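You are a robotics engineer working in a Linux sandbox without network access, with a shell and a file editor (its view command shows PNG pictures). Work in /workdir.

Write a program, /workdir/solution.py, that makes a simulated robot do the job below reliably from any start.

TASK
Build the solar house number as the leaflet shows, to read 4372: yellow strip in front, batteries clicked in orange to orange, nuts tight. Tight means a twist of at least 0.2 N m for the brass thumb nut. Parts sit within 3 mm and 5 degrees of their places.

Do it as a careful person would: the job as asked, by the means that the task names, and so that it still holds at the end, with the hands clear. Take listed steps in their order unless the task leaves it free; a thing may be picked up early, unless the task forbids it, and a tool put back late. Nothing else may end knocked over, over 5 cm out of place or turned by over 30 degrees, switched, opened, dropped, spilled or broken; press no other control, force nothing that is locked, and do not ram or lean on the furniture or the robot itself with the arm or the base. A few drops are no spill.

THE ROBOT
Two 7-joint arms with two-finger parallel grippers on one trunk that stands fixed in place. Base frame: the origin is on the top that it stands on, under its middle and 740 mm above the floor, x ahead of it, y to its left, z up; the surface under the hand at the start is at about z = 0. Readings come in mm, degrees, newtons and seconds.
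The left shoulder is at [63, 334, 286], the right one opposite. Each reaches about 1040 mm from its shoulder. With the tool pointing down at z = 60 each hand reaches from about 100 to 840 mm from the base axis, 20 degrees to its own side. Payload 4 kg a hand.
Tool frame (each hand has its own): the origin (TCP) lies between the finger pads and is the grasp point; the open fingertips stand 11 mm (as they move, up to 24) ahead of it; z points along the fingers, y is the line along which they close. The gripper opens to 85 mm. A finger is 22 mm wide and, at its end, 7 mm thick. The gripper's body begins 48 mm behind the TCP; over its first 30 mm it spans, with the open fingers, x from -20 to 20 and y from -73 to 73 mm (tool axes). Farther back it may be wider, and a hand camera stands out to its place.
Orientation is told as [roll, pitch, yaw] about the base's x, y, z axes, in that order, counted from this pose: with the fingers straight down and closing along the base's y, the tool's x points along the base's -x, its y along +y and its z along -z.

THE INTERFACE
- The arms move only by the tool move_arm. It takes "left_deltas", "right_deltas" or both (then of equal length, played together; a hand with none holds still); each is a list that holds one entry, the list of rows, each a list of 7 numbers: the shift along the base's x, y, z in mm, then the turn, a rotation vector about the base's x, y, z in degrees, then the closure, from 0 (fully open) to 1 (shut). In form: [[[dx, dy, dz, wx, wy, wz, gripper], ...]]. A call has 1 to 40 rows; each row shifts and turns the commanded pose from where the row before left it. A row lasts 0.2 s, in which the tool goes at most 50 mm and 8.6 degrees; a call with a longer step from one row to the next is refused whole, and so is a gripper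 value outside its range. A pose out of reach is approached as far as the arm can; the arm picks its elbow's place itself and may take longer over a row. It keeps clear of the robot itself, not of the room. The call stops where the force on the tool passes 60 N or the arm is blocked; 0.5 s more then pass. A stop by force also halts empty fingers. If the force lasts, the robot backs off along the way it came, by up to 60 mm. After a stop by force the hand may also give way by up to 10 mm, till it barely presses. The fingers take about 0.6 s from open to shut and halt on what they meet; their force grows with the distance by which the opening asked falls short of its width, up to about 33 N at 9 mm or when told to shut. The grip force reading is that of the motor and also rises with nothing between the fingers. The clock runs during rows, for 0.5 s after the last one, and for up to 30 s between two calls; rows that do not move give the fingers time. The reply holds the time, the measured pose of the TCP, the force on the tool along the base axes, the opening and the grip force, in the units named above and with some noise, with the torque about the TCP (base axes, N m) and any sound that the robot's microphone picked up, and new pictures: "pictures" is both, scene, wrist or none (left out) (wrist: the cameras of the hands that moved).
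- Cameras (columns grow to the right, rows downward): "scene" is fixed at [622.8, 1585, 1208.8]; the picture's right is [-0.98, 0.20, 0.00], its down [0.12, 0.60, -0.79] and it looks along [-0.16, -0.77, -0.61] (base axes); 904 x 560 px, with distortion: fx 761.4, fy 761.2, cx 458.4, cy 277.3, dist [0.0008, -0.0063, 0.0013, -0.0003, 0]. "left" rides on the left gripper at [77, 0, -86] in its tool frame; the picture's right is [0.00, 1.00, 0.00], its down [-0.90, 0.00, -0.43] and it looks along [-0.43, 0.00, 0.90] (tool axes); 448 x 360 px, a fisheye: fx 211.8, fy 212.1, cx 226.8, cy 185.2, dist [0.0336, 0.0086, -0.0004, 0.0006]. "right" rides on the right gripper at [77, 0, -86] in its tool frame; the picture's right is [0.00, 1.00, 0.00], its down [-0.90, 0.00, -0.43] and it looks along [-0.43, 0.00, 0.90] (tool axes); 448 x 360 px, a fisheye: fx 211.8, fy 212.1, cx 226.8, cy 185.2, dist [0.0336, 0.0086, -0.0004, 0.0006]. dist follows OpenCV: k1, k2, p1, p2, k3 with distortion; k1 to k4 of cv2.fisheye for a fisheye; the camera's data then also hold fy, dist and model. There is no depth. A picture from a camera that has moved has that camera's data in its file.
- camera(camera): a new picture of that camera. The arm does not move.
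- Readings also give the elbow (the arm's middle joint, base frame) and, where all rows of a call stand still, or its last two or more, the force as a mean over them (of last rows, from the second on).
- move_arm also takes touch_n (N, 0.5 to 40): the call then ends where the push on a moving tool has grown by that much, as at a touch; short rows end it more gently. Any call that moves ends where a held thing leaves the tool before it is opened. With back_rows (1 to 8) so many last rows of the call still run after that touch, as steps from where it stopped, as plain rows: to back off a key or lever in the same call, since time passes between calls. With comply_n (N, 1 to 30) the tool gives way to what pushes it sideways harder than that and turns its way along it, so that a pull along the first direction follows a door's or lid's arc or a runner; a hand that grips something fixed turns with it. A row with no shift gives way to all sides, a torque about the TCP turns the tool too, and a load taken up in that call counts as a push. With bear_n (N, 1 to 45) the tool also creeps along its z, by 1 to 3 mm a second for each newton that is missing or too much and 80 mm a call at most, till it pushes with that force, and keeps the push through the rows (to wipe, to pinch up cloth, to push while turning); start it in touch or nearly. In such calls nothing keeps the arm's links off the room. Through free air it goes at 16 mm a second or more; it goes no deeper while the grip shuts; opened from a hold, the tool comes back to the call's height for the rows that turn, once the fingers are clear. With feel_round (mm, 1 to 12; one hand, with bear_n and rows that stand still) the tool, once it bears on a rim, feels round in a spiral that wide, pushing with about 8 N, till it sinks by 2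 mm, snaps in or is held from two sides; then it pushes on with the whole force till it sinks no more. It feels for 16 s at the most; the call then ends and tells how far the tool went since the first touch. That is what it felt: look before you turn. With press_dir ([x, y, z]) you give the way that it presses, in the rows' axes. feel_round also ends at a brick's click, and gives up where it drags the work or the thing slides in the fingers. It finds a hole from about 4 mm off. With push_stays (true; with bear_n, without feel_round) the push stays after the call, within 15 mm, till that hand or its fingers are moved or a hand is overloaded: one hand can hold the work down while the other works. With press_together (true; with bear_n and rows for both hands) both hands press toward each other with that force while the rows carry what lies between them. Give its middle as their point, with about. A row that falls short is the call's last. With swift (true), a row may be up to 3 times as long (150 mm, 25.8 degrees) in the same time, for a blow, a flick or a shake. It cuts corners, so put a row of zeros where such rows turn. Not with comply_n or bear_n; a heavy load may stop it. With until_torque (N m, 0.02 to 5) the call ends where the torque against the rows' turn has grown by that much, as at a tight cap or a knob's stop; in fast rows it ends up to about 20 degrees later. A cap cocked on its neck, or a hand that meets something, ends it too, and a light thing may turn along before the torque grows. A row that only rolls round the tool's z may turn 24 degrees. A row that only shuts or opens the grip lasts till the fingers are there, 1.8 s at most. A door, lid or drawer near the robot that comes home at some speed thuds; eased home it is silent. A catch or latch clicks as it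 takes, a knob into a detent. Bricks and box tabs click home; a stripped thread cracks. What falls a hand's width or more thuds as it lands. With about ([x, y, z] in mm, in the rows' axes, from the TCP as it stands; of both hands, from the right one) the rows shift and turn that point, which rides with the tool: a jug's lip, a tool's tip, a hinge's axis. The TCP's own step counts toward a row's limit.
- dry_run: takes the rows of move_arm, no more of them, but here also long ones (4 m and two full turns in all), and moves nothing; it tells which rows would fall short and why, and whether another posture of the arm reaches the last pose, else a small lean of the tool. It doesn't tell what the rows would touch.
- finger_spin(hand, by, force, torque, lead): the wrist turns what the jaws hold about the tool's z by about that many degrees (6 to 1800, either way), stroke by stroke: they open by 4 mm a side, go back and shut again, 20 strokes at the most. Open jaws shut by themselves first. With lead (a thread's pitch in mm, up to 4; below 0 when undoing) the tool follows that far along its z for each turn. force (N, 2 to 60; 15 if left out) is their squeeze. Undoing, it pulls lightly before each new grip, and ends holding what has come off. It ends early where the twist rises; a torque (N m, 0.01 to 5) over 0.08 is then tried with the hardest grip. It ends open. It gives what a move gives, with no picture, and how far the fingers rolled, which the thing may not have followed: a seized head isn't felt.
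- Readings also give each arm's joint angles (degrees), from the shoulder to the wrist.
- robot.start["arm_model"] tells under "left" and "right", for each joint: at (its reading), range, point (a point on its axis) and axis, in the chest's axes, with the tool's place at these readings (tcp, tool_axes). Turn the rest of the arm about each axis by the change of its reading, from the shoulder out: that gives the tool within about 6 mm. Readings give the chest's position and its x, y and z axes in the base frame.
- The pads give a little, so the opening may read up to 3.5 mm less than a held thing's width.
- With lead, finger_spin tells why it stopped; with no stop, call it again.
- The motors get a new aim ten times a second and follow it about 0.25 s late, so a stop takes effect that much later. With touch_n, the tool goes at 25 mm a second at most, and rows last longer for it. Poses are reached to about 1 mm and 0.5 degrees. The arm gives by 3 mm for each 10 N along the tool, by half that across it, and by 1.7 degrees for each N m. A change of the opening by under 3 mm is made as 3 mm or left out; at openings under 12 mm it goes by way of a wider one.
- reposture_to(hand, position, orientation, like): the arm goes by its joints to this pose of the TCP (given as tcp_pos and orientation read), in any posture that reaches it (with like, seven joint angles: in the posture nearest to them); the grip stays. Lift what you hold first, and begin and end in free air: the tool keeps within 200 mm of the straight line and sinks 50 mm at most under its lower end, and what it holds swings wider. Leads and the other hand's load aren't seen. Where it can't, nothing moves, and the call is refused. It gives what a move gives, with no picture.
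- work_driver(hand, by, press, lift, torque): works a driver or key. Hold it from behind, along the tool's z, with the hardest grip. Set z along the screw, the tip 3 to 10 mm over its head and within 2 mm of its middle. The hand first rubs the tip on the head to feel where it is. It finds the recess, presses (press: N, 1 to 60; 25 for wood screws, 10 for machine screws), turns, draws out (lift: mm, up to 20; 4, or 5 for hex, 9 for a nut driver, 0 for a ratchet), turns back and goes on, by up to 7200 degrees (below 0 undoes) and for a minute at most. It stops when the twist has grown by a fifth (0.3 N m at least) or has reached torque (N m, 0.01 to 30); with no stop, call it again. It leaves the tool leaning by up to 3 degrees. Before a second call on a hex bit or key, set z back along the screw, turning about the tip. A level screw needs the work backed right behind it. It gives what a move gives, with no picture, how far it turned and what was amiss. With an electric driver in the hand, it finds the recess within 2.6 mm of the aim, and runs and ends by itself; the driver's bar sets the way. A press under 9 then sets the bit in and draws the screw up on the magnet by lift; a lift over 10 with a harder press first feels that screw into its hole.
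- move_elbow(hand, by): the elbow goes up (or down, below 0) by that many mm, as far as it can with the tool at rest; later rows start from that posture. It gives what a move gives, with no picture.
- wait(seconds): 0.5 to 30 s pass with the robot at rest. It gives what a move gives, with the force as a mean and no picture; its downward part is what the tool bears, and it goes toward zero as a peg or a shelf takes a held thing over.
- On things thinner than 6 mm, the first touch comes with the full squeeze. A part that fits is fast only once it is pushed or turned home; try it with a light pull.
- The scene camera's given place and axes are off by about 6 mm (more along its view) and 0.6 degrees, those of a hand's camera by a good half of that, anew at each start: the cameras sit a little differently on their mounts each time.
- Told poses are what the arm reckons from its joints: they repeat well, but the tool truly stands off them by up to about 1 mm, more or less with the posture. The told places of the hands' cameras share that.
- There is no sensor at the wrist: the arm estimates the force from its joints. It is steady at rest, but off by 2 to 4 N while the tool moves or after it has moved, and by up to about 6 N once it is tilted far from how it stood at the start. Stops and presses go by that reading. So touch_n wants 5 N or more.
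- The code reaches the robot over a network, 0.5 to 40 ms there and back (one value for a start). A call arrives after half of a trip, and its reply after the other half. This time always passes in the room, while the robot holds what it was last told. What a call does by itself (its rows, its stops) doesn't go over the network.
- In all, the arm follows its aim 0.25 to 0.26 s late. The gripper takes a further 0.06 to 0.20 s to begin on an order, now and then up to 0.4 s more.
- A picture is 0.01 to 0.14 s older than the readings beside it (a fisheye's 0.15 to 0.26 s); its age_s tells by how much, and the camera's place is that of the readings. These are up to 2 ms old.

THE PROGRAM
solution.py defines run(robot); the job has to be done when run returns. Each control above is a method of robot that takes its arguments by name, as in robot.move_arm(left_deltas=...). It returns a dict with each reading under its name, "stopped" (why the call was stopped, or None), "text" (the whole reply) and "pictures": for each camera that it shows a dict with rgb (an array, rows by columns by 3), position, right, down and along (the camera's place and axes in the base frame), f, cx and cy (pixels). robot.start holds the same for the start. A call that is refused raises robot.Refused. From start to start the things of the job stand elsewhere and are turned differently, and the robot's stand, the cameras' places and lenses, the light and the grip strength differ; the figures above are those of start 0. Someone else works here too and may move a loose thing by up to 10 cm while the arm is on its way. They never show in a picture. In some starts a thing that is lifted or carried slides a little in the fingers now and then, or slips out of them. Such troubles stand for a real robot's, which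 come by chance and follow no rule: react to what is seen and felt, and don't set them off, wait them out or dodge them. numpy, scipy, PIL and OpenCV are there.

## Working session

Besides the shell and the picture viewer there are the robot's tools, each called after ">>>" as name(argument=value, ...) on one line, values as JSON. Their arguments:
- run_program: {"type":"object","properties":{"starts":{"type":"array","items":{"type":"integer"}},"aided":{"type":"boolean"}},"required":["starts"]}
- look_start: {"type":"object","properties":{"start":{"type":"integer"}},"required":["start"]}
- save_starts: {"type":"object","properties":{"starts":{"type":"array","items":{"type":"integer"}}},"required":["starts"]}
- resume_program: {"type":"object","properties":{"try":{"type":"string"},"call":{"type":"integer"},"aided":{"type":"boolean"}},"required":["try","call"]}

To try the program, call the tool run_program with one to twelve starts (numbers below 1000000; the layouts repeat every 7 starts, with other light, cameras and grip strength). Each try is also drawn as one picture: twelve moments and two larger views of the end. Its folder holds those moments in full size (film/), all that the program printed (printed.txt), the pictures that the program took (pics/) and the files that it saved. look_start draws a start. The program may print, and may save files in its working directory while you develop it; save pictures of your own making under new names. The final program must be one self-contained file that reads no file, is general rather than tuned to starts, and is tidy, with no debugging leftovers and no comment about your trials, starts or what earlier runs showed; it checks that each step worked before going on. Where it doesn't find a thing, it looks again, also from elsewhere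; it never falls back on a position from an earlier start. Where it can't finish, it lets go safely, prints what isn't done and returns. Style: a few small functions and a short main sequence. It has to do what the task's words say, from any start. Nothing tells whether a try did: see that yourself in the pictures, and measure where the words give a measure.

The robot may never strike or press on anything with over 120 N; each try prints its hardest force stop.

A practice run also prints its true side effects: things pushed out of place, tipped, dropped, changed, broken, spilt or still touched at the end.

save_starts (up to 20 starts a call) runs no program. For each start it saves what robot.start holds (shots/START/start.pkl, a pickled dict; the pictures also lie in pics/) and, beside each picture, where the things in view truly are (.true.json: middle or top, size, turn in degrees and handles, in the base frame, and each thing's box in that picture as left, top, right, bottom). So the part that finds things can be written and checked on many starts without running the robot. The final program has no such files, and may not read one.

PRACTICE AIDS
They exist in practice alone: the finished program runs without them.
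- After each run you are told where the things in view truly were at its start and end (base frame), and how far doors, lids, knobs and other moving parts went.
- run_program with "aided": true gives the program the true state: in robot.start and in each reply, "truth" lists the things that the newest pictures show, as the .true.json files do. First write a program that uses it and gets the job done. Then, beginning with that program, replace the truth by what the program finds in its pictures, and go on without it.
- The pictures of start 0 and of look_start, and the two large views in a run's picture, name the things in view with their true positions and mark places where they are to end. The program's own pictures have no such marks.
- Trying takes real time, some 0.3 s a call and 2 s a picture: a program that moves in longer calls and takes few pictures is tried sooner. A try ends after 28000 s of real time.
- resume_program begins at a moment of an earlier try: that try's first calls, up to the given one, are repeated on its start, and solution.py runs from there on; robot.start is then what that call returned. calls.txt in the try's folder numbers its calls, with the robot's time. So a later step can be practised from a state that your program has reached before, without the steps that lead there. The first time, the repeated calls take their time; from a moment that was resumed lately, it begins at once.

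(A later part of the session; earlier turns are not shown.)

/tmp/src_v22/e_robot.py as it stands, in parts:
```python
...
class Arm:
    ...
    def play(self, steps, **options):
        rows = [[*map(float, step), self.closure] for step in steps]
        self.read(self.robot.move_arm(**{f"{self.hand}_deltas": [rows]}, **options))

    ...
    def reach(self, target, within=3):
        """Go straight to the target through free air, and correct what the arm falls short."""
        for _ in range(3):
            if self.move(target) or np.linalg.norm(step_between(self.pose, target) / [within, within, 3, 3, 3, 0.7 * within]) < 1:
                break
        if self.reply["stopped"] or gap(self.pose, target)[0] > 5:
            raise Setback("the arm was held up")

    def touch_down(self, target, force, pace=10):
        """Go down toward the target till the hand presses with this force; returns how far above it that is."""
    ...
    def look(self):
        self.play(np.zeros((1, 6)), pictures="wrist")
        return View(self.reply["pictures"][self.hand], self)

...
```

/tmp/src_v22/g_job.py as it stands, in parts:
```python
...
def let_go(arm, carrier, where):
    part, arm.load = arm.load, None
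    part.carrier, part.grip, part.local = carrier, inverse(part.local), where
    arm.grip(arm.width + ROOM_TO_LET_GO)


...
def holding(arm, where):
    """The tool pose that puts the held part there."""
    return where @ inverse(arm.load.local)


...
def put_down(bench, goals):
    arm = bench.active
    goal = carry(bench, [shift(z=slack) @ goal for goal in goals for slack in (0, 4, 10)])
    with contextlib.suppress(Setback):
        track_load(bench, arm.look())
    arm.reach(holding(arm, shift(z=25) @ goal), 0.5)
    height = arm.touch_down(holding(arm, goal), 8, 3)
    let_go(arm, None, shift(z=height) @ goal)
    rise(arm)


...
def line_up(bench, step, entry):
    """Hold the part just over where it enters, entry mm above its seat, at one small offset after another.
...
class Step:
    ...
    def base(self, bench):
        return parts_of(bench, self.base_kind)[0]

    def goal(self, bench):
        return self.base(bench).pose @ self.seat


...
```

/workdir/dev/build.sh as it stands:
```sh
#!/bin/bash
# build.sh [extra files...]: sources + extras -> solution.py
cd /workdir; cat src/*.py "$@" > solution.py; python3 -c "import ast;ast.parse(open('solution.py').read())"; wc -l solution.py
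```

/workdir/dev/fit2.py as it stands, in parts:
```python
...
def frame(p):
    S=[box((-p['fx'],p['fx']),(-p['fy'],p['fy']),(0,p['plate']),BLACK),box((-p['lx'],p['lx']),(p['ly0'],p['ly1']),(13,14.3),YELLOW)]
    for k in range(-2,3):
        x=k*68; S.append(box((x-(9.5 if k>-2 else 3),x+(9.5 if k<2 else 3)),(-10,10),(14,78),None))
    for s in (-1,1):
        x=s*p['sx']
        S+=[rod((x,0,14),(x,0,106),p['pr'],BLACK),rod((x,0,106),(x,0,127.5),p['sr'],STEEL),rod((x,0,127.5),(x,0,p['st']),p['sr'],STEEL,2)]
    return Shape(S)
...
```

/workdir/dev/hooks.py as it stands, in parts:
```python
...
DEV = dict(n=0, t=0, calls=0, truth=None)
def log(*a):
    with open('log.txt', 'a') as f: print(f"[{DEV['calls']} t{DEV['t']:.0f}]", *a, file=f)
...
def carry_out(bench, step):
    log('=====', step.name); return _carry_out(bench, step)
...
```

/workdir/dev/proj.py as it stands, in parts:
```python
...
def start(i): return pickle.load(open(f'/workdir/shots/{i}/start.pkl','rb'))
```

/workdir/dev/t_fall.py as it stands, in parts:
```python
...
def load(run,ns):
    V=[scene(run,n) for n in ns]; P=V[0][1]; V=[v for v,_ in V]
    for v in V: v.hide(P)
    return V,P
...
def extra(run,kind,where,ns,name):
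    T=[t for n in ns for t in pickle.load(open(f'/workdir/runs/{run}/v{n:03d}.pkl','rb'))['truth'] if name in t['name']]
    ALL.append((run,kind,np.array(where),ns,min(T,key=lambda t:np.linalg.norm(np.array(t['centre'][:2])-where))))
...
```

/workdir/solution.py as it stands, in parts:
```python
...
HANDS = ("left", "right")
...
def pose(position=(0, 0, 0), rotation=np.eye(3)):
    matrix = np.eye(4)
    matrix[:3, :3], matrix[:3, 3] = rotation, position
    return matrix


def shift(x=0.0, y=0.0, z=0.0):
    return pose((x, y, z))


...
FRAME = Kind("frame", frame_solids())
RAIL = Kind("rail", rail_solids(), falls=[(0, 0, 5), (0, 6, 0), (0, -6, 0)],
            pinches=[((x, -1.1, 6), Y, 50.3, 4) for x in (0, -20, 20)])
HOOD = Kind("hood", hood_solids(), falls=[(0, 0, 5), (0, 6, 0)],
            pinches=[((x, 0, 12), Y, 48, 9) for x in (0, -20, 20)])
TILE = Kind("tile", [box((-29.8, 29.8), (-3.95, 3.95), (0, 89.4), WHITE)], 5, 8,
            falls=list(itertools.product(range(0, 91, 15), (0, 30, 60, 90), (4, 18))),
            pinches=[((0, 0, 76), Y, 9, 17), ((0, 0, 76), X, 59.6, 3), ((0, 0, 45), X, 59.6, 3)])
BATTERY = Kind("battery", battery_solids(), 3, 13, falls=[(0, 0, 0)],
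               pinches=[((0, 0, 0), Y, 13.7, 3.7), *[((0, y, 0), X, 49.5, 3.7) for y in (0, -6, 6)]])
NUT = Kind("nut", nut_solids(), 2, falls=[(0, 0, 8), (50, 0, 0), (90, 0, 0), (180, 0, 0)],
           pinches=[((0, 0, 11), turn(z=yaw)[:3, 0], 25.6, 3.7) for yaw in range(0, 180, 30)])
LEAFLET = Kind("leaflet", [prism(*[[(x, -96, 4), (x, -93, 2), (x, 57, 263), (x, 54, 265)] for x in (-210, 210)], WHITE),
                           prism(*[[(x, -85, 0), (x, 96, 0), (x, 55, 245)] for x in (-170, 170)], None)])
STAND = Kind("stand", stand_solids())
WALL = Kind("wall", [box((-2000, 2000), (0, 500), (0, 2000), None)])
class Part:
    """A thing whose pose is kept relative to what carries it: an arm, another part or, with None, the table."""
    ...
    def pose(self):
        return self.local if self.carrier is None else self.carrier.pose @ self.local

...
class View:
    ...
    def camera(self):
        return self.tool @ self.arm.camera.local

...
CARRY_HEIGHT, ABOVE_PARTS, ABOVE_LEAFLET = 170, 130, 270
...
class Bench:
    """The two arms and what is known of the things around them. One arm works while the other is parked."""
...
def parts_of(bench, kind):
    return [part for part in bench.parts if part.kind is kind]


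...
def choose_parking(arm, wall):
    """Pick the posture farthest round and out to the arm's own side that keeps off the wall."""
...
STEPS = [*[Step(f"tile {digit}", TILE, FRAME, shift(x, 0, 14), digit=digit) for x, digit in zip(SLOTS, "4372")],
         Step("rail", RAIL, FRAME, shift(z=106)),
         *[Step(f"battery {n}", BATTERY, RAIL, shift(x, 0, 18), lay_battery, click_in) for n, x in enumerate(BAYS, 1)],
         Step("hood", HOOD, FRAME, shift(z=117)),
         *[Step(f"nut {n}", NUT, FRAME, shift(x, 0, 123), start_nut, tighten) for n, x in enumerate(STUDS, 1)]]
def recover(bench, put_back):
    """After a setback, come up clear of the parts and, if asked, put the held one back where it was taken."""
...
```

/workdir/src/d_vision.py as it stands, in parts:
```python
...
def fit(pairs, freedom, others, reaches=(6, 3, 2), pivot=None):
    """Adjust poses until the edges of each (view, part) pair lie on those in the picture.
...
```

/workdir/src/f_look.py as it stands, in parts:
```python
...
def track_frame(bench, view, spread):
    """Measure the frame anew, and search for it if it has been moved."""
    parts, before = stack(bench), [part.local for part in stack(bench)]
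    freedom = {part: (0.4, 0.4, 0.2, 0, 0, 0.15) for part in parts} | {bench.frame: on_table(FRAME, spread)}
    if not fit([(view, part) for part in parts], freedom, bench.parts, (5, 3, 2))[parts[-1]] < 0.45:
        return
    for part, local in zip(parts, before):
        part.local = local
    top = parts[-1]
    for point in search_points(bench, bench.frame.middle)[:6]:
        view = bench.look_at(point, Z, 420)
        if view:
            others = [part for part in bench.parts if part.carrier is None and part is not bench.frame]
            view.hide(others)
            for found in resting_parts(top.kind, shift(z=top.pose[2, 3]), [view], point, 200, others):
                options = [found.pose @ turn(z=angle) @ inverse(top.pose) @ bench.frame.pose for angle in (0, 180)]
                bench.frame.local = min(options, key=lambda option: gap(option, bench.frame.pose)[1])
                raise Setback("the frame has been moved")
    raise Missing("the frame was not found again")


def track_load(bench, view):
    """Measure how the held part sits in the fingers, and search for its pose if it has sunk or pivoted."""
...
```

```bash
cd /workdir; cat dev/ed.py dev/t_track.py dev/lg.sh dev/lg2.sh; ls runs | tail -30; cat dev/fake.py
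```

```text
def sub(path, pairs):
    s=open(path).read()
    for a,b in pairs:
        assert s.count(a)==1,(path,a,s.count(a))
        s=s.replace(a,b)
    open(path,'w').write(s)
def between(path,a,b,new):
    s=open(path).read(); i=s.index(a); j=s.index(b,i) if b else len(s)
    open(path,'w').write(s[:i]+new+s[j:])
"""Regression of the tracking fits over aided runs: agreement and error by category, and agreement when displaced."""
import sys; sys.path.insert(0,'/workdir/dev'); from refit import *
import collections
R=collections.defaultdict(list); rng=np.random.default_rng(0)
for run in sys.argv[1:]:
    for f in sorted(glob.glob(f'/workdir/runs/{run}/v*.pkl')):
        n=int(f[-7:-4]); d=pickle.load(open(f,'rb'))
        if len(d['state'])<8: continue
        v,P=scene(run,n); L=v.arm.load; fr=[p for p in P if p.kind is FRAME][0]
        if L:
            if np.abs(err(v,L)[:3]).max()>2.6: continue
            fre=np.array([2,.3,1.5,0,3,0])+[0,0,0,.4,0,.4]*np.array(L.kind not in (BATTERY,NUT))
            hi='hi' if place(L.pose,L.kind.shape.corners)[:,2].min()>165 else 'lo'
            a=fit([(v,L)],{L:fre},P,(6,4,2))[L]; R['load %s %s'%(L.kind.name,hi)].append([a,*err(v,L),n,int(run.split('t')[-1])])
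            if L.kind in (RAIL,HOOD) and hi=='lo': continue
            st=[fr]+[p for p in P if p.carrier is fr and p.kind in (RAIL,HOOD)]; top=st[-1]
            fre={p:(.4,.4,.2,0,0,.15) for p in st}|{fr:on_table(FRAME,4)}
            a=fit([(v,p) for p in st],fre,P,(5,3,2))[top]; R['%s under %s %s'%(top.kind.name,L.kind.name,hi)].append([a,*err(v,top),n,int(run.split('t')[-1])])
            for s in ((25,0),(0,15)):
                k=fr.local; fr.local=k@shift(*s); R['moved %s %s'%(top.kind.name,s)].append([fit([(v,p) for p in st],fre,P,(5,3,2))[top],0,0,0,0,n,0]); fr.local=k
        elif v.d['w']<80:
            c=[p for p in P if p.carrier is None and p.kind.pinches]; p=min(c,key=lambda p:np.linalg.norm((p.pose-v.tool)[:2,3]))
            if np.linalg.norm((p.pose-v.tool)[:2,3])>30 or np.abs(err(v,p)[:2]).max()>5: continue
            hi='hi' if (v.tool-p.pose)[2,3]>150 else 'lo'; k=p.local
            a=fit([(v,p)],{p:on_table(p.kind,4)},P,(5,3,2))[p]; R['loose %s %s'%(p.kind.name,hi)].append([a,*err(v,p),n,int(run.split('t')[-1])])
            for s in ((20,0),(0,15)):
                p.local=k@shift(*s); R['moved loose %s %s'%(p.kind.name,s)].append([fit([(v,p)],{p:on_table(p.kind,4)},P,(5,3,2))[p],0,0,0,0,n,0])
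for k in sorted(R):
    A=np.array(R[k]); w=np.nan_to_num(A[:,0],nan=-1)
    if k.startswith('moved'): print('%-30s n%3d max %.2f (v%d) med %.2f nan %d'%(k,len(A),w.max(),A[w.argmax(),5],np.median(w),(w<0).sum()))
    else: print('%-26s n%3d min %.2f (s%d v%d) med %.2f mean'%(k,len(A),w.min(),A[w.argmin(),6],A[w.argmin(),5],np.median(w)),np.nanmean(A[:,1:5],0).round(1),'sd',np.nanstd(A[:,1:5],0).round(1))
#!/bin/bash
# lg.sh run_start [grep pattern]: compact log
sed -e 's/  */ /g; s/\[ /[/g; s/ \]/]/g; s/stopped in row \([0-9]*\) ([a-z]* hand): the force on the tool changed by as much as was asked[^|]*/touch@\1 /; s/-0\. /0 /g; s/\([0-9]\)\. /\1 /g; s/\.\]/]/g; s/ tq \[[^]]*\]//' /workdir/runs/$1/log.txt | grep -E "${2:-.}" | cut -c1-${3:-200}
#!/bin/bash
/workdir/dev/lg.sh $1 "X3|SETBACK|=====|pick|spot [a-z]* \[[0-9]|SLID|touch [0-9]|$4" 400 | sed -E "s/\(\[([-0-9]+)\.0, ([-0-9]+)\.0, ([-0-9]+)\.0\], (-?[0-9]+), ([0-9]+), '?([0-9]|None)'?, ''\),? ?//g; s/ aside before.*//; s/\.0([],) ])/\1/g; s/, None, 'new'//g; s/ cpu [0-9.]*//; s/spot ([a-z]*) \[([0-9]*)[^]]*\]/spot \1 v\2/" | awk "/===== $2/{p=1} p" | head -${3:-40} | cut -c1-200
021_start2
022_start10
022_start11
022_start12
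022_start13
022_start7
022_start8
022_start9
023_start100
023_start101
023_start102
023_start103
023_start104
023_start105
023_start108
023_start110
023_start98
023_start99
024_start32
024_start33
024_start34
024_start35
024_start36
024_start37
024_start38
024_start39
024_start40
024_start41
024_start42
024_start43
"""Kinematic stand-in for the robot (no physics, blank pictures) for offline tests of planning."""
import pickle, json, numpy as np
class Fake:
    class Refused(Exception): pass
    def __init__(s, G, start):
        s.G = G; s.start = pickle.load(open(f'/workdir/shots/{start}/start.pkl', 'rb'))
        s.start['truth'] = s.truth = json.load(open(f'/workdir/shots/{start}/pics/000_scene.true.json'))['things']
        s.ch = {h: G['Chain'](s.start['arm_model'][h], s.start['chest position']) for h in G['HANDS']}
        s.q = {h: np.array(s.start[h + '_joint angles']) for h in G['HANDS']}; s.w = {h: 85. for h in G['HANDS']}; s.t = 0; s.hold = {}
    def reply(s, pics=False):
        G = s.G; r = dict(stopped=None, text='', time_s=s.t, pictures=s.start['pictures'])
        for h in s.q:
            T = s.ch[h].frames([s.q[h]])[2][0]
            r.update({h + '_tcp_pos': T[:3, 3].tolist(), h + '_orientation': G['Rotation'].from_matrix((T @ G['TOOL_DOWN'])[:3, :3]).as_euler('xyz', degrees=True).tolist(),
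                      h + '_joint angles': s.q[h].tolist(), h + '_grip_width': s.w[h], h + '_ft_force': [0, 0, 0], h + '_ft_torque': [0, 0, 0]})
        return r
    def move_arm(s, left_deltas=None, right_deltas=None, **k):
        h, rows = ('left', left_deltas[0]) if left_deltas else ('right', right_deltas[0]); T = s.ch[h].frames([s.q[h]])[2][0]; Ts = [T]
        assert len(rows) <= 40
        for r in rows: T = s.G['advance'](T, np.array(r[:6])); Ts.append(T)
        p, ok = s.ch[h].follow(s.q[h][None], Ts)
        if not ok[0]: print('FAKE: move falls short', h, s.q[h].round(), p[0, -1].round())
        s.q[h] = p[0, -1]
        s.w[h] = max(85 * (1 - rows[-1][6]), s.hold.get(h, 0)); s.t += .2 * len(rows) + .5; return s.reply()
    def reposture_to(s, hand, position, orientation, like):
        s.t += np.abs(s.q[hand] - like).max() / 20 + .5; s.q[hand] = np.array(like); return s.reply()
```

```bash
cd /workdir; for d in runs/024*; do echo "== $d"; awk '/===== battery 1/{p=1} /===== hood/{p=0} p' $d/log.txt | grep -E "=====|touch |SETBACK|SLID" | cut -c1-150; done | head -150
```

```text
== runs/024_start32
[172 t344] ===== battery 1
[192 t375] touch 9 height 0.77 aside before [ 0.62 -0.38] after [ 0.02 -0.38] f [-1.4  1.5  0.3]
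[197 t383] touch 38 height -0.62 aside before [-0.39  0.06] after [ 0.11 -0.74] f [0.3 2.1 3.5]
[200 t385] ===== battery 2
[219 t416] touch 9 height 3.97 aside before [ 0.18 -0.16] after [-0.22 -0.06] f [-0.3  1.6  0.4]
[224 t422] touch 38 height -0.81 aside before [-0.18  0.38] after [0.12 0.48] f [-0.1  1.7  4.1]
[227 t424] ===== battery 3
[251 t466] touch 9 height 1.72 aside before [0.   0.35] after [ 0.4  -0.35] f [-1.2 -0.2 -0.8]
[256 t473] touch 38 height -0.19 aside before [0.33 1.1 ] after [-0.07  0.4 ] f [-1.3  0.1  3. ]
== runs/024_start33
[220 t440] ===== battery 1
[248 t493] touch 9 height 6.30 aside before [-1.1   0.53] after [0.   0.03] f [ 0.4  0.6 -0.7]
[253 t500] touch 38 height -0.62 aside before [0.21 0.  ] after [ 0.81 -0.2 ] f [0.2 1.5 6.6]
[256 t502] ===== battery 2
[276 t529] touch 9 height 8.80 aside before [-0.78 -0.78] after [ 0.32 -0.38] f [-1.5  1.2 -0.8]
[284 t537] touch 9 height 8.00 aside before [ 0.15 -0.62] after [0.55 0.18] f [-0.3  0.9 -0.8]
[290 t545] touch 38 height 7.14 aside before [-0.37 -0.8 ] after [ 0.83 -0.6 ] f [-2.4  0.   5.2]
[297 t552] SETBACK the battery did not click in
[298 t553] SLID [-0.3  0.1 -2.8 -0.   9.1  0. ] 
[306 t565] touch 9 height 4.51 aside before [0.41 0.59] after [ 0.41 -0.11] f [-1.1  0.5 -0.9]
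[311 t571] touch 38 height -0.88 aside before [-0.    0.16] after [0.7  0.56] f [-1.1  2.9  6.4]
[314 t573] ===== battery 3
[332 t603] touch 9 height 0.14 aside before [ 0.13 -0.19] after [0.23 0.01] f [-1.1  1.2  0.7]
[337 t610] touch 38 height -0.61 aside before [-0.04 -0.06] after [ 1.16 -0.76] f [ 0.5 -0.9  5.1]
== runs/024_start34
== runs/024_start35
[124 t212] ===== battery 1
[139 t235] SLID [-0.1 -0.   0.  -0.  -2.7 -0. ] 
[144 t245] touch 9 height 4.23 aside before [ 0.06 -0.31] after [-0.34 -0.01] f [-1.8 -2.1  2.1]
[149 t252] touch 38 height -1.07 aside before [0.69 0.39] after [0.69 0.19] f [1.6 0.8 2.7]
[152 t254] ===== battery 2
[170 t286] touch 9 height 4.83 aside before [-0.08  0.1 ] after [-0.18  0.3 ] f [ 0.4 -1.2  2.7]
[175 t293] touch 38 height -1.01 aside before [-0.49 -0.68] after [0.41 0.22] f [-0.2 -2.4  4.2]
[178 t296] ===== battery 3
[202 t338] touch 9 height 4.19 aside before [ 0.55 -0.  ] after [-0.25 -0.6 ] f [-0.8  0.2  4.4]
[207 t344] touch 38 height -0.44 aside before [-0.1   0.32] after [0.8  0.42] f [-0.9 -1.6  5.4]
== runs/024_start36
[148 t281] ===== battery 1
[165 t308] SLID [-2.6 -0.   2.7  0.  -2.8 -0. ] 
[168 t317] touch 9 height 1.42 aside before [-0.01  0.16] after [0.29 0.66] f [-0.7 -0.9 -0.5]
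[173 t324] touch 38 height -0.04 aside before [0.19 0.85] after [-0.11  0.95] f [-0.5 -0.9  2.2]
[176 t327] ===== battery 2
[195 t358] touch 9 height 0.30 aside before [0.38 0.15] after [0.38 0.55] f [-0.2  0.1 -0.3]
[200 t365] touch 38 height -0.42 aside before [0.83 0.3 ] after [ 0.43 -0.1 ] f [-1.6 -0.7  0.4]
[203 t368] ===== battery 3
[221 t396] touch 9 height 9.50 aside before [-0.14  0.12] after [0.16 0.42] f [-0.9  0.6 -0.1]
[229 t404] touch 9 height 8.66 aside before [-0.05  0.46] after [0.55 0.36] f [-0.4 -0.4 -1.3]
[237 t412] touch 9 height 9.31 aside before [-0.59  0.24] after [-0.29  0.04] f [-1.5 -0.1  0.1]
[245 t421] touch 9 height 8.59 aside before [0.74 0.35] after [0.14 0.15] f [-0.4 -0.4 -0.8]
[253 t429] touch 9 height 8.30 aside before [ 0.72 -0.61] after [0.72 0.79] f [-0.7 -0.1 -0.1]
[259 t438] touch 38 height 7.77 aside before [0.61 0.43] after [-0.19  0.93] f [-2.  -1.2  1.8]
[266 t447] SETBACK the battery did not click in
[267 t448] SLID [-2.  -0.  -2.9 -0.   9.1  0. ] 
[275 t462] touch 9 height 1.76 aside before [0.34 0.12] after [-0.16  0.32] f [-1.3 -1.8  0.1]
[280 t468] touch 38 height -0.44 aside before [ 0.25 -0.25] after [0.05 0.95] f [-1.3  0.3  1.9]
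== runs/024_start37
[158 t317] ===== battery 1
[180 t353] touch 9 height 11.76 aside before [-0.32  0.06] after [-0.42 -0.04] f [0.6 0.1 0.2]
[187 t361] touch 9 height 5.54 aside before [ 0.14 -0.3 ] after [-0.26  0.4 ] f [0.6 0.3 0.4]
[192 t367] touch 38 height -0.74 aside before [-0.64 -0.31] after [ 0.36 -0.51] f [ 0.5 -0.6  3.7]
[195 t369] ===== battery 2
[213 t396] touch 9 height -1.57 aside before [0.16 0.44] after [-0.54  0.74] f [-0.7  0.9  1.8]
[218 t402] touch 38 height -0.74 aside before [-0.29 -0.03] after [ 0.01 -0.53] f [-0.1 -0.3  4. ]
[221 t404] ===== battery 3
[240 t451] touch 8 height 1.49 aside before [-0.28  0.59] after [0.22 0.29] f [-0.7  0.4  0.4]
[259 t478] touch 9 height 8.54 aside before [-0.24 -0.04] after [ 0.06 -0.54] f [ 0.6 -0.1  2. ]
[267 t485] touch 9 height 7.96 aside before [-0.27  0.73] after [0.03 0.13] f [0.  1.  1.9]
[272 t492] touch 38 height -0.59 aside before [-0.58 -0.36] after [-0.78 -0.16] f [0.3 0.7 3.9]
== runs/024_start38
[158 t305] ===== battery 1
[173 t331] SLID [-2.4  0.   2.5 -0.  -3.5 -0. ] 
[176 t339] touch 9 height 5.49 aside before [-0.05 -0.05] after [0.25 0.35] f [-0.9 -1.6  2.7]
[182 t350] touch 38 height 4.33 aside before [-0.84 -0.35] after [ 0.26 -0.45] f [-1.9 -1.9  4.2]
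[189 t358] SETBACK the battery did not click in
[190 t359] SLID [ 0.  -0.1 -3.2  0.   8.1  0. ] 
[198 t373] touch 9 height 5.52 aside before [0.64 0.02] after [0.54 0.12] f [-1.8 -2.6  2. ]
[204 t384] touch 38 height -0.58 aside before [-0.99 -0.99] after [0.71 3.61] f [-1.8 -1.5  1.3]
[209 t389] ===== battery 2
[226 t418] touch 9 height 0.27 aside before [0.36 0.07] after [0.46 0.57] f [-1.2 -1.6  1.4]
[231 t425] touch 38 height -1.06 aside before [-0.5   0.12] after [0.1  0.02] f [-0.5 -4.1  5.3]
[234 t427] ===== battery 3
[254 t459] touch 9 height 0.12 aside before [ 0.24 -0.54] after [-0.06 -0.64] f [ 0.5 -2.2  2.1]
[259 t466] touch 38 height -0.67 aside before [0.38 0.07] after [0.38 0.37] f [-1.5 -1.6  4.2]
== runs/024_start39
[160 t309] ===== battery 1
[181 t342] touch 9 height 5.10 aside before [0.08 0.25] after [ 0.78 -0.15] f [ 1.   1.2 -0.7]
[187 t350] touch 38 height 6.72 aside before [0.1  0.64] after [0.5  0.34] f [1.4 0.8 4.2]
[194 t358] SETBACK the battery did not click in
[195 t358] SLID [ 1.8 -0.1 -2.6  0.  21.3 -0. ] 
[203 t371] touch 9 height 2.16 aside before [ 0.29 -0.32] after [ 0.09 -0.42] f [2.7 4.7 1. ]
[208 t378] touch 38 height -0.45 aside before [ 0.6  -0.47] after [-0.   -0.67] f [0.6 3.  3.2]
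[211 t380] ===== battery 2
[231 t409] touch 9 height 4.49 aside before [-0.99 -0.51] after [-0.09 -0.61] f [ 0.5  0.7 -1. ]
[236 t416] touch 38 height -0.98 aside before [-0.15  0.14] after [ 0.55 -0.56] f [-0.1  0.   3.1]
[239 t418] ===== battery 3
[261 t457] touch 9 height 0.14 aside before [ 0.15 -0.14] after [ 0.35 -0.34] f [ 1.3  1.4 -0.4]
[266 t463] touch 38 height -0.62 aside before [-0.17 -0.24] after [ 0.53 -0.24] f [1.7 0.9 3.1]
== runs/024_start40
[162 t323] ===== battery 1
[189 t376] touch 9 height 2.78 aside before [-0.25 -0.54] after [-0.25 -0.34] f [0.3 1.6 1.5]
[194 t382] touch 38 height -0.16 aside before [ 0.04 -0.34] after [0.44 0.06] f [0.4 0.8 4.5]
[197 t384] ===== battery 2
[217 t412] touch 9 height 4.69 aside before [-0.19 -0.38] after [-0.09 -0.08] f [0.5 0.1 3.5]
[222 t419] touch 38 height -0.49 aside before [-0.21 -0.05] after [ 1.19 -0.05] f [ 1.6 -0.2  6. ]
[225 t421] ===== battery 3
[246 t452] touch 9 height 4.75 aside before [ 0.36 -0.04] after [ 0.46 -0.34] f [-1.1 -0.2  4.1]
[251 t459] touch 38 height -0.14 aside before [-0.28  0.57] after [ 1.32 -0.33] f [-0.1 -0.5  4.8]
== runs/024_start41
[136 t259] ===== battery 1
[149 t284] SLID [-3.4 -0.3  3.3 -0.  -0.4 -0. ] 
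[159 t299] touch 9 height -0.09 aside before [ 0.3  -0.37] after [ 0.2  -0.17] f [ 0.4 -2.2 -2.7]
[165 t309] touch 38 height 4.95 aside before [0.21 0.28] after [0.41 0.08] f [-1.1 -0.3  0.4]
[168 t311] SETBACK the battery fell out of its bay
[202 t381] touch 9 height 16.38 aside before [ 0.8  -0.64] after [0.2  1.16] f [ 0.  -1.2  1.2]
[205 t383] SLID [ 0.5  0.1 -6.  -0.  14.3 -0. ] 
[209 t391] touch 9 height 19.21 aside before [0.56 0.61] after [0.06 0.11] f [ 0.2 -2.7  1.7]
[212 t393] SLID [ 0.3 -0.1 -3.3 -0.  14.6 -0. ] 
[217 t402] touch 9 height 11.16 aside before [0.66 0.21] after [ 0.06 -0.59] f [-0.7 -3.  -1.2]
[223 t408] touch 9 height 12.05 aside before [-0.26 -0.17] after [-0.26 -0.07] f [-0.5 -2.5 -0.7]
[231 t416] touch 9 height 11.74 aside before [-0.76 -0.4 ] after [-0.46  0.6 ] f [-1.1 -2.8  1.2]
[238 t422] touch 9 height 16.01 aside before [0.83 1.9 ] after [0.63 2.  ] f [-0.1 -1.4 -0.7]
[245 t429] touch 9 height 11.45 aside before [-0.15  0.24] after [0.15 0.14] f [-1.  -0.5 -0.5]
[246 t430] SETBACK the battery does not go in
[247 t430] SETBACK the battery cannot be set down in this grip
[255 t443] touch 8 height 6.72 aside before [-0.09 -0.07] after [ 0.61 -0.57] f [ 0.2 -2.3  0.5]
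[298 t557] SETBACK the fingers missed the battery
[341 t667] SETBACK the fingers did not get down round the battery
[350 t685] SETBACK the fingers missed the battery
[374 t746] SETBACK the fingers did not get down round the battery
[395 t791] SLID [-2.6 -0.2  2.8  0.  -2.4 -0. ] 
[400 t800] touch 9 height 3.29 aside before [0.17 0.5 ] after [ 0.27 -0.3 ] f [-1.6 -1.  -0.5]
[406 t808] touch 38 height 5.50 aside before [0.31 0.59] after [ 2.11 -0.31] f [ 1.  -2.   4.3]
[413 t816] SETBACK the battery did not click in
[414 t817] SLID [-0.   0.1 -3.3 -0.  11.3  0. ] 
[420 t827] touch 9 height 8.75 aside before [-0.06  0.05] after [0.34 0.05] f [-1.1 -0.4  2.3]
[423 t829] SLID [-1.7 -0.1  2.2  0.  -3.8 -0. ] 
[428 t838] touch 9 height 4.96 aside before [0.47 0.52] after [0.57 0.02] f [-1.3  0.1  1.6]
[433 t844] touch 38 height 0.24 aside before [0.26 0.76] after [1.06 0.56] f [ 0.4 -0.1  2.8]
[436 t847] ===== battery 2
[445 t868] SETBACK the fingers did not get down round the battery
[469 t945] touch 8 height 0.27 aside before [-0.16 -0.8 ] after [-0.16  0.5 ] f [-0.2  1.4  0.3]
[478 t959] SETBACK the fingers did not get down round the battery
[498 t988] touch 9 height 1.29 aside before [ 0.54 -0.47] after [0.84 0.73] f [-0.7 -0.3 -1.5]
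[503 t995] touch 38 height -0.09 aside before [-0.51  0.2 ] after [0.19 0.5 ] f [-0.6  0.8  2.3]
[506 t997] ===== battery 3
[537 t1093] touch 8 height 0.98 aside before [-0.35 -0.19] after [-0.25 -0.39] f [ 0.   0.8 -0.4]
[558 t1125] touch 9 height 1.44 aside before [-0.21  0.01] after [0.29 1.11] f [ 0.5 -0.4 -0.1]
[563 t1132] touch 38 height -0.56 aside before [ 0.01 -0.39] after [0.31 0.51] f [-0.9 -0.8  1.8]
== runs/024_start42
```

```bash
cd /workdir; ls dev; cat dev/x3.py; cat dev/refit.py; sed -n 165,182p runs/024_start32/calls.txt | cut -c1-200; ls runs/024_start32 | head -8
```

```text
base.py
build.sh
cases.py
crop.py
e1.py
e2.py
e3.py
e4.py
e5.py
e6.py
ed.py
fake.py
fit1.pkl
fit1.py
fit2.py
hb.py
hooks.py
kin0.py
lg.sh
lg2.sh
lib.py
model4.py
mont.py
mount4.pkl
moved.py
off.py
ortho.py
p1.py
p2.py
p3.py
p4.py
p5.py
p6.py
p7.py
proj.py
refit.py
s1.py
show.py
stats.pkl
t1.py
t2.py
t_arm.py
t_bias.py
t_cal.py
t_fall.py
t_fall2.py
t_find.py
t_flip.py
t_leaf.py
t_load.py
t_load.sh
t_load_sum.py
t_plan.py
t_rand.py
t_s1.py
t_track.py
t_why.py
vis0.py
x1.py
x2.py
x3.py

# ---- experiment: disturb parts before their step, then let the program recover
X3 = dict(done=set(), things={}, g=None, drop=False)
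_read3 = Arm.read
def _x3_read(self, reply):
    for t in reply.get('truth') or []:
        if any(w in t['name'] for w in ('rack', 'rest', 'box', 'tin', 'case')) or not any(k in t['name'] for k in ('tile', 'nut', 'battery', 'rail', 'hood', 'frame', 'leaflet')): X3['things'][t['name']] = t
    _read3(self, reply)
Arm.read = _x3_read
def free_spots(b, part, room):
    P = place(b.frame.pose, [(x, y, 0) for x in range(-450, 451, 30) for y in range(-270, 151, 30)])
    ok = np.ones(len(P), bool)
    for o in b.parts:
        if o is not part: ok &= o.kind.shape.distance(place(inverse(o.pose), P + 10 * Z)) > room
    for t in X3['things'].values():
        if np.max(t['size']) < 500:
            q = np.abs(place(inverse(shift(*t['centre']) @ turn(z=t['yaw'])), P)[:, :2]) - np.array(t['size'][:2]) / 2
            ok &= np.linalg.norm(np.maximum(q, 0), axis=1) > room
    P = P[ok]; return P[np.linalg.norm(P - part.middle, axis=1).argsort()]
def lay(b, part, tilts, spots):
    for p in spots[:12:3]:
        goals = [turn(z=yaw) @ tilts @ shift(*-part.kind.middle) for yaw in X3['g'].permutation(8) * 45 + X3['g'].uniform(0, 45)]
        plan = choose_grip(b, part, [shift(p[0], p[1], 2 - part.kind.lowest(w)) @ w for w in goals[:4]])
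        if plan:
            pick(b, part, *plan[:4]); put_down(b, [plan[4]]); return True
    log('X3 no plan')
_rise3 = rise
def rise(arm):
    if X3['drop'] and arm.load:
        X3['drop'] = False; g = X3['g']; k = g.integers(2, 5); pace = g.uniform(25, 35); w = float(arm.width)
        rows = [[0, 0, pace, 0, 0, 0, 1.0 if i < k else 1 - (w + 4) / 85] for i in range(5)]
        arm.robot.move_arm(**{arm.hand + '_deltas': [rows]}); DEV['calls'] += 1; log('X3 DROP', arm.load.kind.name); arm.grip(0)
    _rise3(arm)
_fetch3 = fetch
def fetch(b, step):
    if step.name not in X3['done']:
        X3['done'].add(step.name); g = X3['g']
        mode = g.choice({TILE: ['slip', 'slip', 'faceup', 'facedown', 'edge'], BATTERY: ['slip'], NUT: ['side', 'inverted', 'side', 'inverted', 'slip']}.get(step.kind, ['slip', 'none']))
        log('X3 mode', mode)
        if mode == 'slip': X3['drop'] = True
        elif mode != 'none':
            part = min(find(b, step.kind, step.digit), key=lambda p: gap(p.pose, step.goal(b))[0]); spots = free_spots(b, part, 75 if step.kind is TILE else 60)
            tilts = dict(faceup=turn(x=-40), facedown=turn(x=40), edge=turn(y=90), side=turn(x=90), inverted=turn(x=90))[mode]
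            if lay(b, part, tilts, spots):
                if mode == 'inverted': lay(b, part, turn(x=180), [part.middle])
                del b.bare[-1 if mode == 'inverted' else len(b.bare):]
                forget(b, part); log('X3 laid', mode, part.middle)
    return _fetch3(b, step)
_line3 = line_up
def line_up(b, step, entry):
    for n, t in enumerate(_line3(b, step, entry)):
        if n == 0 and step.kind in (RAIL, HOOD):
            d = shift(*step.goal(b)[:3, :3] @ [X3['g'].uniform(-1, 1), X3['g'].choice([-2.2, 2.2]), 0]); t = d @ t; log('X3 offset', d[:3, 3]); b.active.reach(shift(z=entry + 4) @ t, 0.4)
        yield t
_run3 = run
def run(robot):
    X3['g'] = np.random.default_rng(int(abs(robot.start['pictures']['left']['f']) * 1000)); spin = robot.finger_spin
    STEPS[:] = [s for s in STEPS if s.name not in ('tile 2', 'battery 3')]; STEPS[-1].fasten = None
    _run3(robot)
"""Offline re-run of the tracking fits on saved views."""
import sys; sys.path.insert(0,'/workdir/dev'); from off import *
KINDS={k.name:k for k in (FRAME,RAIL,HOOD,TILE,BATTERY,NUT,LEAFLET,STAND,WALL)}
def scene(run,n):
    d=pickle.load(open(f'/workdir/runs/{run}/v{n:03d}.pkl','rb')); a=OffArm(d['hand'],d['mount']); a.pose,a.width=d['tool'],d['w']
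    P=[Part(KINDS[k],l) for k,l,c,_ in d['state']]
    for p,(k,l,c,W) in zip(P,d['state']):
        if isinstance(c,str): p.carrier=a; a.load=p
        elif c is not None: p.carrier=P[c]
    v=View(d['pic'],a); v.d=d; v.n=n
    return v,P
def err(v,p):
    T=[t for t in v.d['truth'] or [] if p.kind.name in t['name'] and 'rack' not in t['name']]
    if not T: return np.full(4,np.nan)
    c=place(p.pose,[0,0,{'frame':64.5,'rail':11,'hood':12,'tile':45,'battery':0,'nut':8}.get(p.kind.name,0)])
    t=min(T,key=lambda t:np.linalg.norm(c-t['centre'])); return np.r_[(c-t['centre'])@turn(z=t['yaw'])[:3,:3],(heading(p.pose)-t['yaw']+90)%180-90]
def picture(v,p,P,S=2,reach=2):
    im=draw(v,[],S); m=match_edges(v,p,P,reach); px=v.pixels(place(v.body(p)[1],m[0])); e=((px-m[1])*m[2]).sum(1)
    for u,w,ee in zip(px,m[3],e): cv2.circle(im,tuple(np.int32(((u+.5)*S-.5)*16)),24,(0,255,0) if w>0 and abs(ee)<1.3 else (0,0,255) if w>0 else (255,0,0),-1,cv2.LINE_AA,4)
    return im
165 336.7 s move_arm
166 337.4 s move_arm
167 338.3 s move_arm
168 339.0 s move_arm
169 339.8 s move_arm
170 341.9 s move_arm
171 342.8 s move_arm
172 343.9 s move_arm
173 345.1 s move_arm
174 348.0 s reposture_to
175 350.8 s reposture_to
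176 351.6 s move_arm
177 353.0 s move_arm
178 353.7 s move_arm
179 356.1 s move_arm
180 357.2 s move_arm
181 358.8 s move_arm
182 361.9 s reposture_to
calls.txt
film
film.png
log.txt
pics
printed.txt
solution.py
v001.pkl
```

```bash
cd /workdir; cat > dev/mkresume.py <<'EOF'
"""mkresume.py RUN_startS VIEW FIRST_STEP [extra.py]: solution.py that goes on from that view of an earlier try; prints the call number."""
import sys,pickle,glob,base64,subprocess
run,n,first=sys.argv[1],int(sys.argv[2]),sys.argv[3]
V={int(f[-7:-4]):pickle.load(open(f,'rb')) for f in sorted(glob.glob(f'/workdir/runs/{run}/v*.pkl'))}
d=V[n]; mounts={v['hand']:v['mount'].tolist() for k,v in sorted(V.items(),key=lambda kv:-abs(kv[0]-n)) if k>8}
state=[(k,l.tolist(),c) for k,l,c,_ in d['state']]
call=[l.split()[0] for l in open(f'/workdir/runs/{run}/calls.txt') if l[0].isdigit() and abs(float(l.split()[1])-d['t'])<.06]
open('/tmp/resume.py','w').write(f'''
def restore(robot):
    b=Bench(robot); K={{k.name:k for k in (FRAME,RAIL,HOOD,TILE,BATTERY,NUT,LEAFLET,STAND,WALL)}}; S={state!r}; M={mounts!r}
    b.parts=P=[Part(K[k],np.array(l)) for k,l,c in S]; A=dict(zip(HANDS,b.arms)); b.active=A[{d['hand']!r}]; b.floor=ABOVE_PARTS
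    for p,(k,l,c) in zip(P,S):
        if isinstance(c,str): p.carrier=A[c]; A[c].load=p; A[c].closure=1.0
        elif c is not None: p.carrier=P[c]
    b.frame=parts_of(b,FRAME)[0]; b.bare=[Part(p.kind,p.pose) for p in P if p.carrier is None and p.kind in (RAIL,HOOD)] or [Part(RAIL,b.frame.pose@shift(0,-140))]
    for a in b.arms:
        if a.hand in M: a.camera.local=np.array(M[a.hand])
        if not a.load: a.closure=float(np.clip(1-a.width/85,0,1))
        choose_parking(a,parts_of(b,WALL)[0])
    return b
def run(robot):
    pics=robot.start.get('pictures') or {{}}
    for h in HANDS:
        if h not in pics: pics[h]=robot.camera(camera=h)['pictures'][h]
    robot.start['pictures']=pics
    for k,v in {dict((k,pickle.load(open('/workdir/shots/0/start.pkl','rb'))[k]) for k in ('arm_model','chest position'))!r}.items(): robot.start.setdefault(k,v)
    b=restore(robot); names=[s.name for s in STEPS]; i=names.index({first!r})
    try:
        for s in STEPS[i:i+globals().get('NSTEPS',99)]:
            held=b.active.load
            if held and held.kind is s.kind:
                def fetch_none(*a): pass
            carry_out(b,s)
    except Missing as e: print('MISSING',s.name,e)
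    recover(b,True)
''')
subprocess.run(['/workdir/dev/build.sh','dev/hooks.py','/tmp/resume.py',*sys.argv[4:]]); print('call',call,'t',d['t'])
EOF
dev/lg.sh 024_start32 "." 170 | awk '/===== battery 1/{p=1} p' | head -16; python3 - <<'EOF'
import pickle
s=pickle.load(open('/workdir/shots/0/start.pkl','rb')); print(s.keys()); print(type(s['arm_model']['left']['point']))
EOF
```

```text
[172 t344] ===== battery 1
[172 t344] pick battery left lean 0 [78 47 0 56 0 78 -66]
[173 t345] route left [66 29 2 90 3 70 18] -> [78 47 0 56 0 78 -66] c 30 vias 0 cpu 0.1
[176 t352] fit v37 battery 0.80 d[-0.6 2.6 0 0 0 -1.1] 
[178 t354] fit v38 battery 0.89 d[0.6 -0.8 0 0 0 -0.4] 
[181 t359] route left [78 46 1 56 0 78 -64] -> [57 14 0 113 0 53 26] c 30 vias 0 cpu 0.1
[184 t366] fit v39 battery 0.78 d[-0.2 0.1 0.1 0 0 -0] 
[184 t366] fit v39 frame 0.80 d[-0.6 0.1 0 0 0 0.1] ; rail 0.99 d[-0.1 0.1 -0.4 0 0 -0.1] 
[187 t368] fit v40 battery 0.90 d[0 0 0.1 0 0 0] 
[187 t368] fit v40 frame 0.67 d[0.1 0.5 0 0 0 0.1] ; rail 0.99 d[0.5 -0.1 -0.2 0 0 0] 
[191 t374] reply left [249.6 34.4 148.3] f [-0.7, 1.1, -0.3] w 13.7 | touch@10 | 
[192 t375] reply left [249.8 34.3 145.3] f [-1.4, 1.5, 0.3] w 13.7 | touch@6 | heard: snap
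[192 t375] touch 9 height 0.77 aside before [0.62 -0.38] after [0.02 -0.38] f [-1.4 1.5 0.3]
[197 t383] reply left [249.8 34.1 154] f [0.3, 2.1, 3.5] w 0.0 | touch@12 | 
[197 t383] touch 38 height -0.62 aside before [-0.39 0.06] after [0.11 -0.74] f [0.3 2.1 3.5]
[200 t385] ===== battery 2
dict_keys(['stopped', 'text', 'time_s', 'left_tcp_pos', 'left_orientation', 'left_ft_force', 'left_ft_torque', 'left_grip_width', 'left_grasp_force', 'left_joint angles', 'left_elbow', 'right_tcp_pos', 'right_orientation', 'right_ft_force', 'right_ft_torque', 'right_grip_width', 'right_grasp_force', 'right_joint angles', 'right_elbow', 'chest position', 'chest axes', 'pictures', 'arm_model'])
<class 'list'>
```

```bash
cd /workdir; python3 - <<'EOF'
import sys; sys.path.insert(0,'dev'); from ed import *
sub('src/g_job.py',[("""    with contextlib.suppress(Setback):
        track_load(bench, arm.look())
    arm.reach(holding(arm, shift(z=25) @ goal), 0.5)
    height = arm.touch_down(holding(arm, goal), 8, 3)
    let_go(arm, None, shift(z=height) @ goal)
""","""    arm.reach(holding(arm, shift(z=25) @ goal), 0.5)
    height = arm.touch_down(holding(arm, goal), 8, 3)
    let_go(arm, None, shift(z=min(height, 0)) @ goal)
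""")])
sub('src/f_look.py',[("""    if not fit([(view, part) for part in parts], freedom, bench.parts, (5, 3, 2))[parts[-1]] < 0.45:
        return
""","""    shares = fit([(view, part) for part in parts], freedom, bench.parts, (5, 3, 2))
    if not np.fmax.reduce([*shares.values()]) < 0.45:
        return
""")])
EOF
cat > dev/x4.py <<'EOF'

NSTEPS = 3
X4 = dict(off={'battery 1': OFF[0], 'battery 2': OFF[1], 'battery 3': OFF[2]})
def lay_battery(bench, step):
    arm = bench.active
    for target in line_up(bench, step, 12):
        d = shift(*step.goal(bench)[:3, :3] @ [X4['off'].pop(step.name, 0), 0, 0]); target = d @ target; arm.reach(shift(z=16) @ target, 0.4)
        height = arm.touch_down(target, 9, 2); t = DEV['t']
        if MODE == 'feel':
            arm.play(np.zeros((3, 6)), bear_n=10, feel_round=4, press_dir=[0, 0, -1])
        else:
            along = step.goal(bench)[:3, 0]
            arm.play([[*(s * along), 0, 0, 0] for s in RUB], bear_n=7, press_dir=[0, 0, -1])
        log('X4', d[:3, 3] @ step.goal(bench)[:3, 0], 'height', height, '->', (arm.pose - target)[:3, 3] @ step.goal(bench)[:3, :3], 'f', arm.force @ step.goal(bench)[:3, :3], 'dt', DEV['t'] - t)
        if arm.pose[2, 3] - target[2, 3] < 7:
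            return let_go(arm, step.base(bench), step.seat)
for s in STEPS:
    if s.kind is BATTERY: s.put = lay_battery
EOF
echo "OFF=(-3,3,1.6); MODE='feel'" > /tmp/o.py; python3 dev/mkresume.py 024_start32 39 "battery 1" /tmp/o.py dev/x4.py; ls runs | grep 024_start32
```

```text
1631 solution.py
call ['184'] t 365.6
024_start32
```

>>> resume_program(try="024_start32", call=184, aided=true)

```text
start 32: the program ran to its end; ended at 502 s after 86 calls; force stops 0; side effects: none; picture: runs/025_start32/film.png
truly, at the start (base frame, mm): house number frame middle [258.0, -32.0, 65.0], turned -83.0 degrees; number four tile middle [340.0, 306.0, 53.0], turned -64.0 degrees; number three tile middle [258.0, 223.0, 53.0], turned -64.0 degrees; number seven tile middle [305.0, 378.0, 53.0], turned -64.0 degrees; number two tile middle [189.0, 363.0, 53.0], turned -64.0 degrees; lamp rail middle [122.0, -38.0, 11.0], turned -102.0 degrees; solar panel hood middle [363.0, -407.0, 12.0], turned -113.0 degrees; solar light battery middle [185.0, -269.0, 13.0], turned -12.0 degrees; solar light battery middle [176.0, -310.0, 13.0], turned 168.0 degrees; solar light battery middle [168.0, -351.0, 13.0], turned -12.0 degrees; brass thumb nut middle [109.0, -456.0, 8.0], turned -108.0 degrees; brass thumb nut middle [207.0, -479.0, 8.0], turned -67.0 degrees; leaflet middle [526.0, -11.0, 133.0], turned -95.0 degrees; wall plug box middle [610.0, -600.0, 20.0], turned -83.0 degrees; cell rest middle [176.0, -310.0, 4.0], turned -102.0 degrees
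truly, at the end (base frame, mm): house number frame middle [258.0, -32.0, 65.0], turned -83.0 degrees; number four tile middle [245.0, 69.0, 59.0], turned -83.0 degrees; number three tile middle [254.0, 2.0, 59.0], turned -83.0 degrees; lamp rail middle [255.0, -31.0, 117.0], turned -83.0 degrees; solar panel hood middle [363.0, -407.0, 12.0], turned -113.0 degrees; solar light battery middle [249.0, 35.0, 124.0], turned -84.0 degrees; solar light battery middle [257.0, -31.0, 124.0], turned -83.0 degrees; solar light battery middle [265.0, -96.0, 124.0], turned -83.0 degrees; brass thumb nut middle [109.0, -456.0, 8.0], turned -108.0 degrees; brass thumb nut middle [207.0, -479.0, 8.0], turned -67.0 degrees; leaflet middle [526.0, -11.0, 133.0], turned -95.0 degrees; cell rest middle [176.0, -308.0, 4.0], turned -102.0 degrees; number five tile middle [224.0, 293.0, 53.0], turned -64.0 degrees
```

```bash
cd /workdir; dev/lg.sh 025_start32 "X4|touch |SETB|=====|reply|fit" 330
```

```text
[0 t366] ===== battery 1
[1 t366] fit v1 battery 0.78 d[-0.1 0 0 0 0 -0] err [0.1 -0.9 -0.1] yaw 0.5 tilt 0
[1 t366] fit v1 frame 0.82 d[-0.4 0.1 0 0 0 0.2] err [-1.4 -0.4 -0.5] yaw -0.1 tilt 0 ; rail 0.99 d[0 0.1 -0.4 0 0 -0.1] err [-0.3 0.6 -0.4] yaw -0.2 tilt 0
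[4 t369] fit v2 battery 0.90 d[0 0 0 0 0 0] err [0.8 -0.8 0] yaw -0.0 tilt 0
[4 t369] fit v2 frame 0.65 d[0.1 0.2 0 0 0 -0.1] err [-1.6 -0.2 -0.5] yaw -0.2 tilt 0 ; rail 0.99 d[0.4 -0.1 -0.1 0 0 0.1] err [-0.1 0.6 -0.5] yaw -0.2 tilt 0
[8 t374] reply left [249.6 37.3 156.2] f [0.2, 1.2, 1.5] w 13.7 | touch@6 | 
[9 t375] reply left [249.4 37.3 156] f [-1.2, 1.3, 0.2] w 13.7 | touch@4 | 
[9 t375] touch 9 height 11.53 aside before [-0.15 0.07] after [-0.15 -0.33] f [-1.2 1.3 0.2]
[10 t382] reply left [248.2 34.3 146.9] f [0.8, 1.3, 2.4] w 13.7 | stopped in row 3 (left hand): it sank and bears again, or is held from two sides; the commanded pose is now th | the left tool went since the first touch: [-1.3, -2.8, -8.8]
[10 t382] X4 -2.9999999999999942 height 11.534695861272326 -> [3.15 -1.73 2.43] f [-1.2 0.95 2.4] dt 7.199999999999989
[15 t389] reply left [250.3 33.3 154] f [-1.6, 3.5, 3.9] w 0.0 | touch@12 | heard: snap
[15 t389] touch 38 height -0.71 aside before [0.95 -0.43] after [0.45 -0.23] f [-1.6 3.5 3.9]
[18 t391] ===== battery 2
[22 t399] fit v4 battery 0.88 d[-0.8 2.1 0 0 0 -0.8] err [1.1 -0.8 0] yaw -0.6 tilt 1
[24 t401] fit v5 battery 0.63 d[0.2 0 0 0 0 0.6] err [0.9 -0.8 0] yaw 0.1 tilt 1
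[30 t413] fit v6 battery 0.91 d[0.6 -0.1 0 0 0 0] err [-0.8 -1.2 0.8] yaw -0.1 tilt 0
[30 t413] fit v6 frame nan d[-1.3 -0.3 0 0 0 0.1] err [-1.5 -1.6 -0.5] yaw -0.0 tilt 0 ; rail 0.98 d[0 0 -0.1 0 0 0] err [0.1 0.3 -0.6] yaw -0.1 tilt 0
[33 t416] fit v7 battery 0.61 d[0 0.1 0 0 0 -0] err [-0.7 -1 1] yaw -0.1 tilt 1
[33 t416] fit v7 frame 0.29 d[0.1 -0.1 0 0 0 0] err [-1.4 -1.5 -0.5] yaw 0.0 tilt 0 ; rail 0.98 d[0 0.1 0 0 0 0] err [0.2 0.4 -0.6] yaw -0.0 tilt 0
[40 t422] reply left [257.2 -32.9 155.4] f [0.3, 0.7, 0.5] w 13.7 | touch@6 | 
[41 t424] reply left [256.5 -32.4 154.9] f [-0.9, 0.4, 0.0] w 13.7 | touch@4 | 
[41 t424] touch 9 height 10.53 aside before [0.38 -0.27] after [-0.02 -0.27] f [-0.9 0.4 0]
[42 t433] reply left [255.7 -27.9 148] f [-0.5, 0.5, 0.1] w 13.7 | stopped in row 3 (left hand): it sank and bears again, or is held from two sides; the commanded pose is now th | the left tool went since the first touch: [-1.5, 4.7, -7.1]
[42 t433] X4 2.999999999999995 height 10.531524518752974 -> [-4.3 -0.3 3.63] f [-0.56 -0.44 0.1] dt 9.199999999999989
[47 t440] reply left [256.5 -37.1 155.3] f [-0.4, 2.3, 4.0] w 0.0 | touch@13 | heard: snap
[47 t440] touch 38 height -0.71 aside before [-0.66 -0.16] after [-0.56 -0.56] f [-0.4 2.3 4]
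[50 t442] ===== battery 3
[57 t459] fit v9 battery 0.96 d[-0.2 2.2 0 0 0 -0.3] err [0.8 1.1 -0] yaw -0.2 tilt 0
[59 t462] fit v10 battery 0.75 d[-0.2 0 0 0 0 0.4] err [0.6 1 -0] yaw 0.3 tilt 0
[65 t473] fit v11 battery 0.74 d[-0.3 -0.1 0 0 0 -0] err [0.7 0.3 0.2] yaw 1.0 tilt 1
[65 t473] fit v11 frame 0.63 d[0.9 1 0 0 0 0.3] err [-2.3 -0.5 -0.5] yaw 0.3 tilt 0 ; rail 0.93 d[0 -0.6 0.4 0 0 -0.2] err [-0.6 1.8 -0.3] yaw 0.1 tilt 0
[68 t476] fit v12 battery 0.81 d[0 0 0 0 0 -0] err [0.1 0.4 0.6] yaw 1.0 tilt 1
[68 t476] fit v12 frame 0.11 d[-0.2 -0.1 0 0 0 0.1] err [-2.2 -0.7 -0.5] yaw 0.4 tilt 0 ; rail 0.92 d[0.2 -0.2 0.2 0 0 0] err [-0.3 1.4 -0.1] yaw 0.2 tilt 0
[74 t482] reply right [266.5 -104.6 150.8] f [0.2, 0.6, -2.0] w 13.7 | touch@9 | 
[75 t484] reply right [266.7 -104.3 150.6] f [-0.5, 1.0, -0.4] w 13.7 | touch@4 | 
[75 t484] touch 9 height 4.74 aside before [0.29 0.17] after [0.99 0.77] f [-0.5 1 -0.4]
[76 t493] reply right [265 -104.5 146.9] f [-0.6, -0.7, -3.1] w 13.7 | stopped in row 3 (right hand): it sank and bears again, or is held from two sides; the commanded pose is now t | the right tool went since the first touch: [-1.5, -0.1, -3.6] / heard: snap
[76 t493] X4 1.5999999999999979 height 4.739119732812441 -> [-0.65 -0.64 1.04] f [0.62 -0.68 -3.1] dt 9.299999999999955
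[81 t499] reply right [265 -100.5 156.4] f [-0.8, -1.9, 2.0] w 0.0 | touch@11 | 
[81 t499] touch 38 height -0.28 aside before [-0.24 0.62] after [0.16 0.32] f [-0.8 -1.9 2]
```

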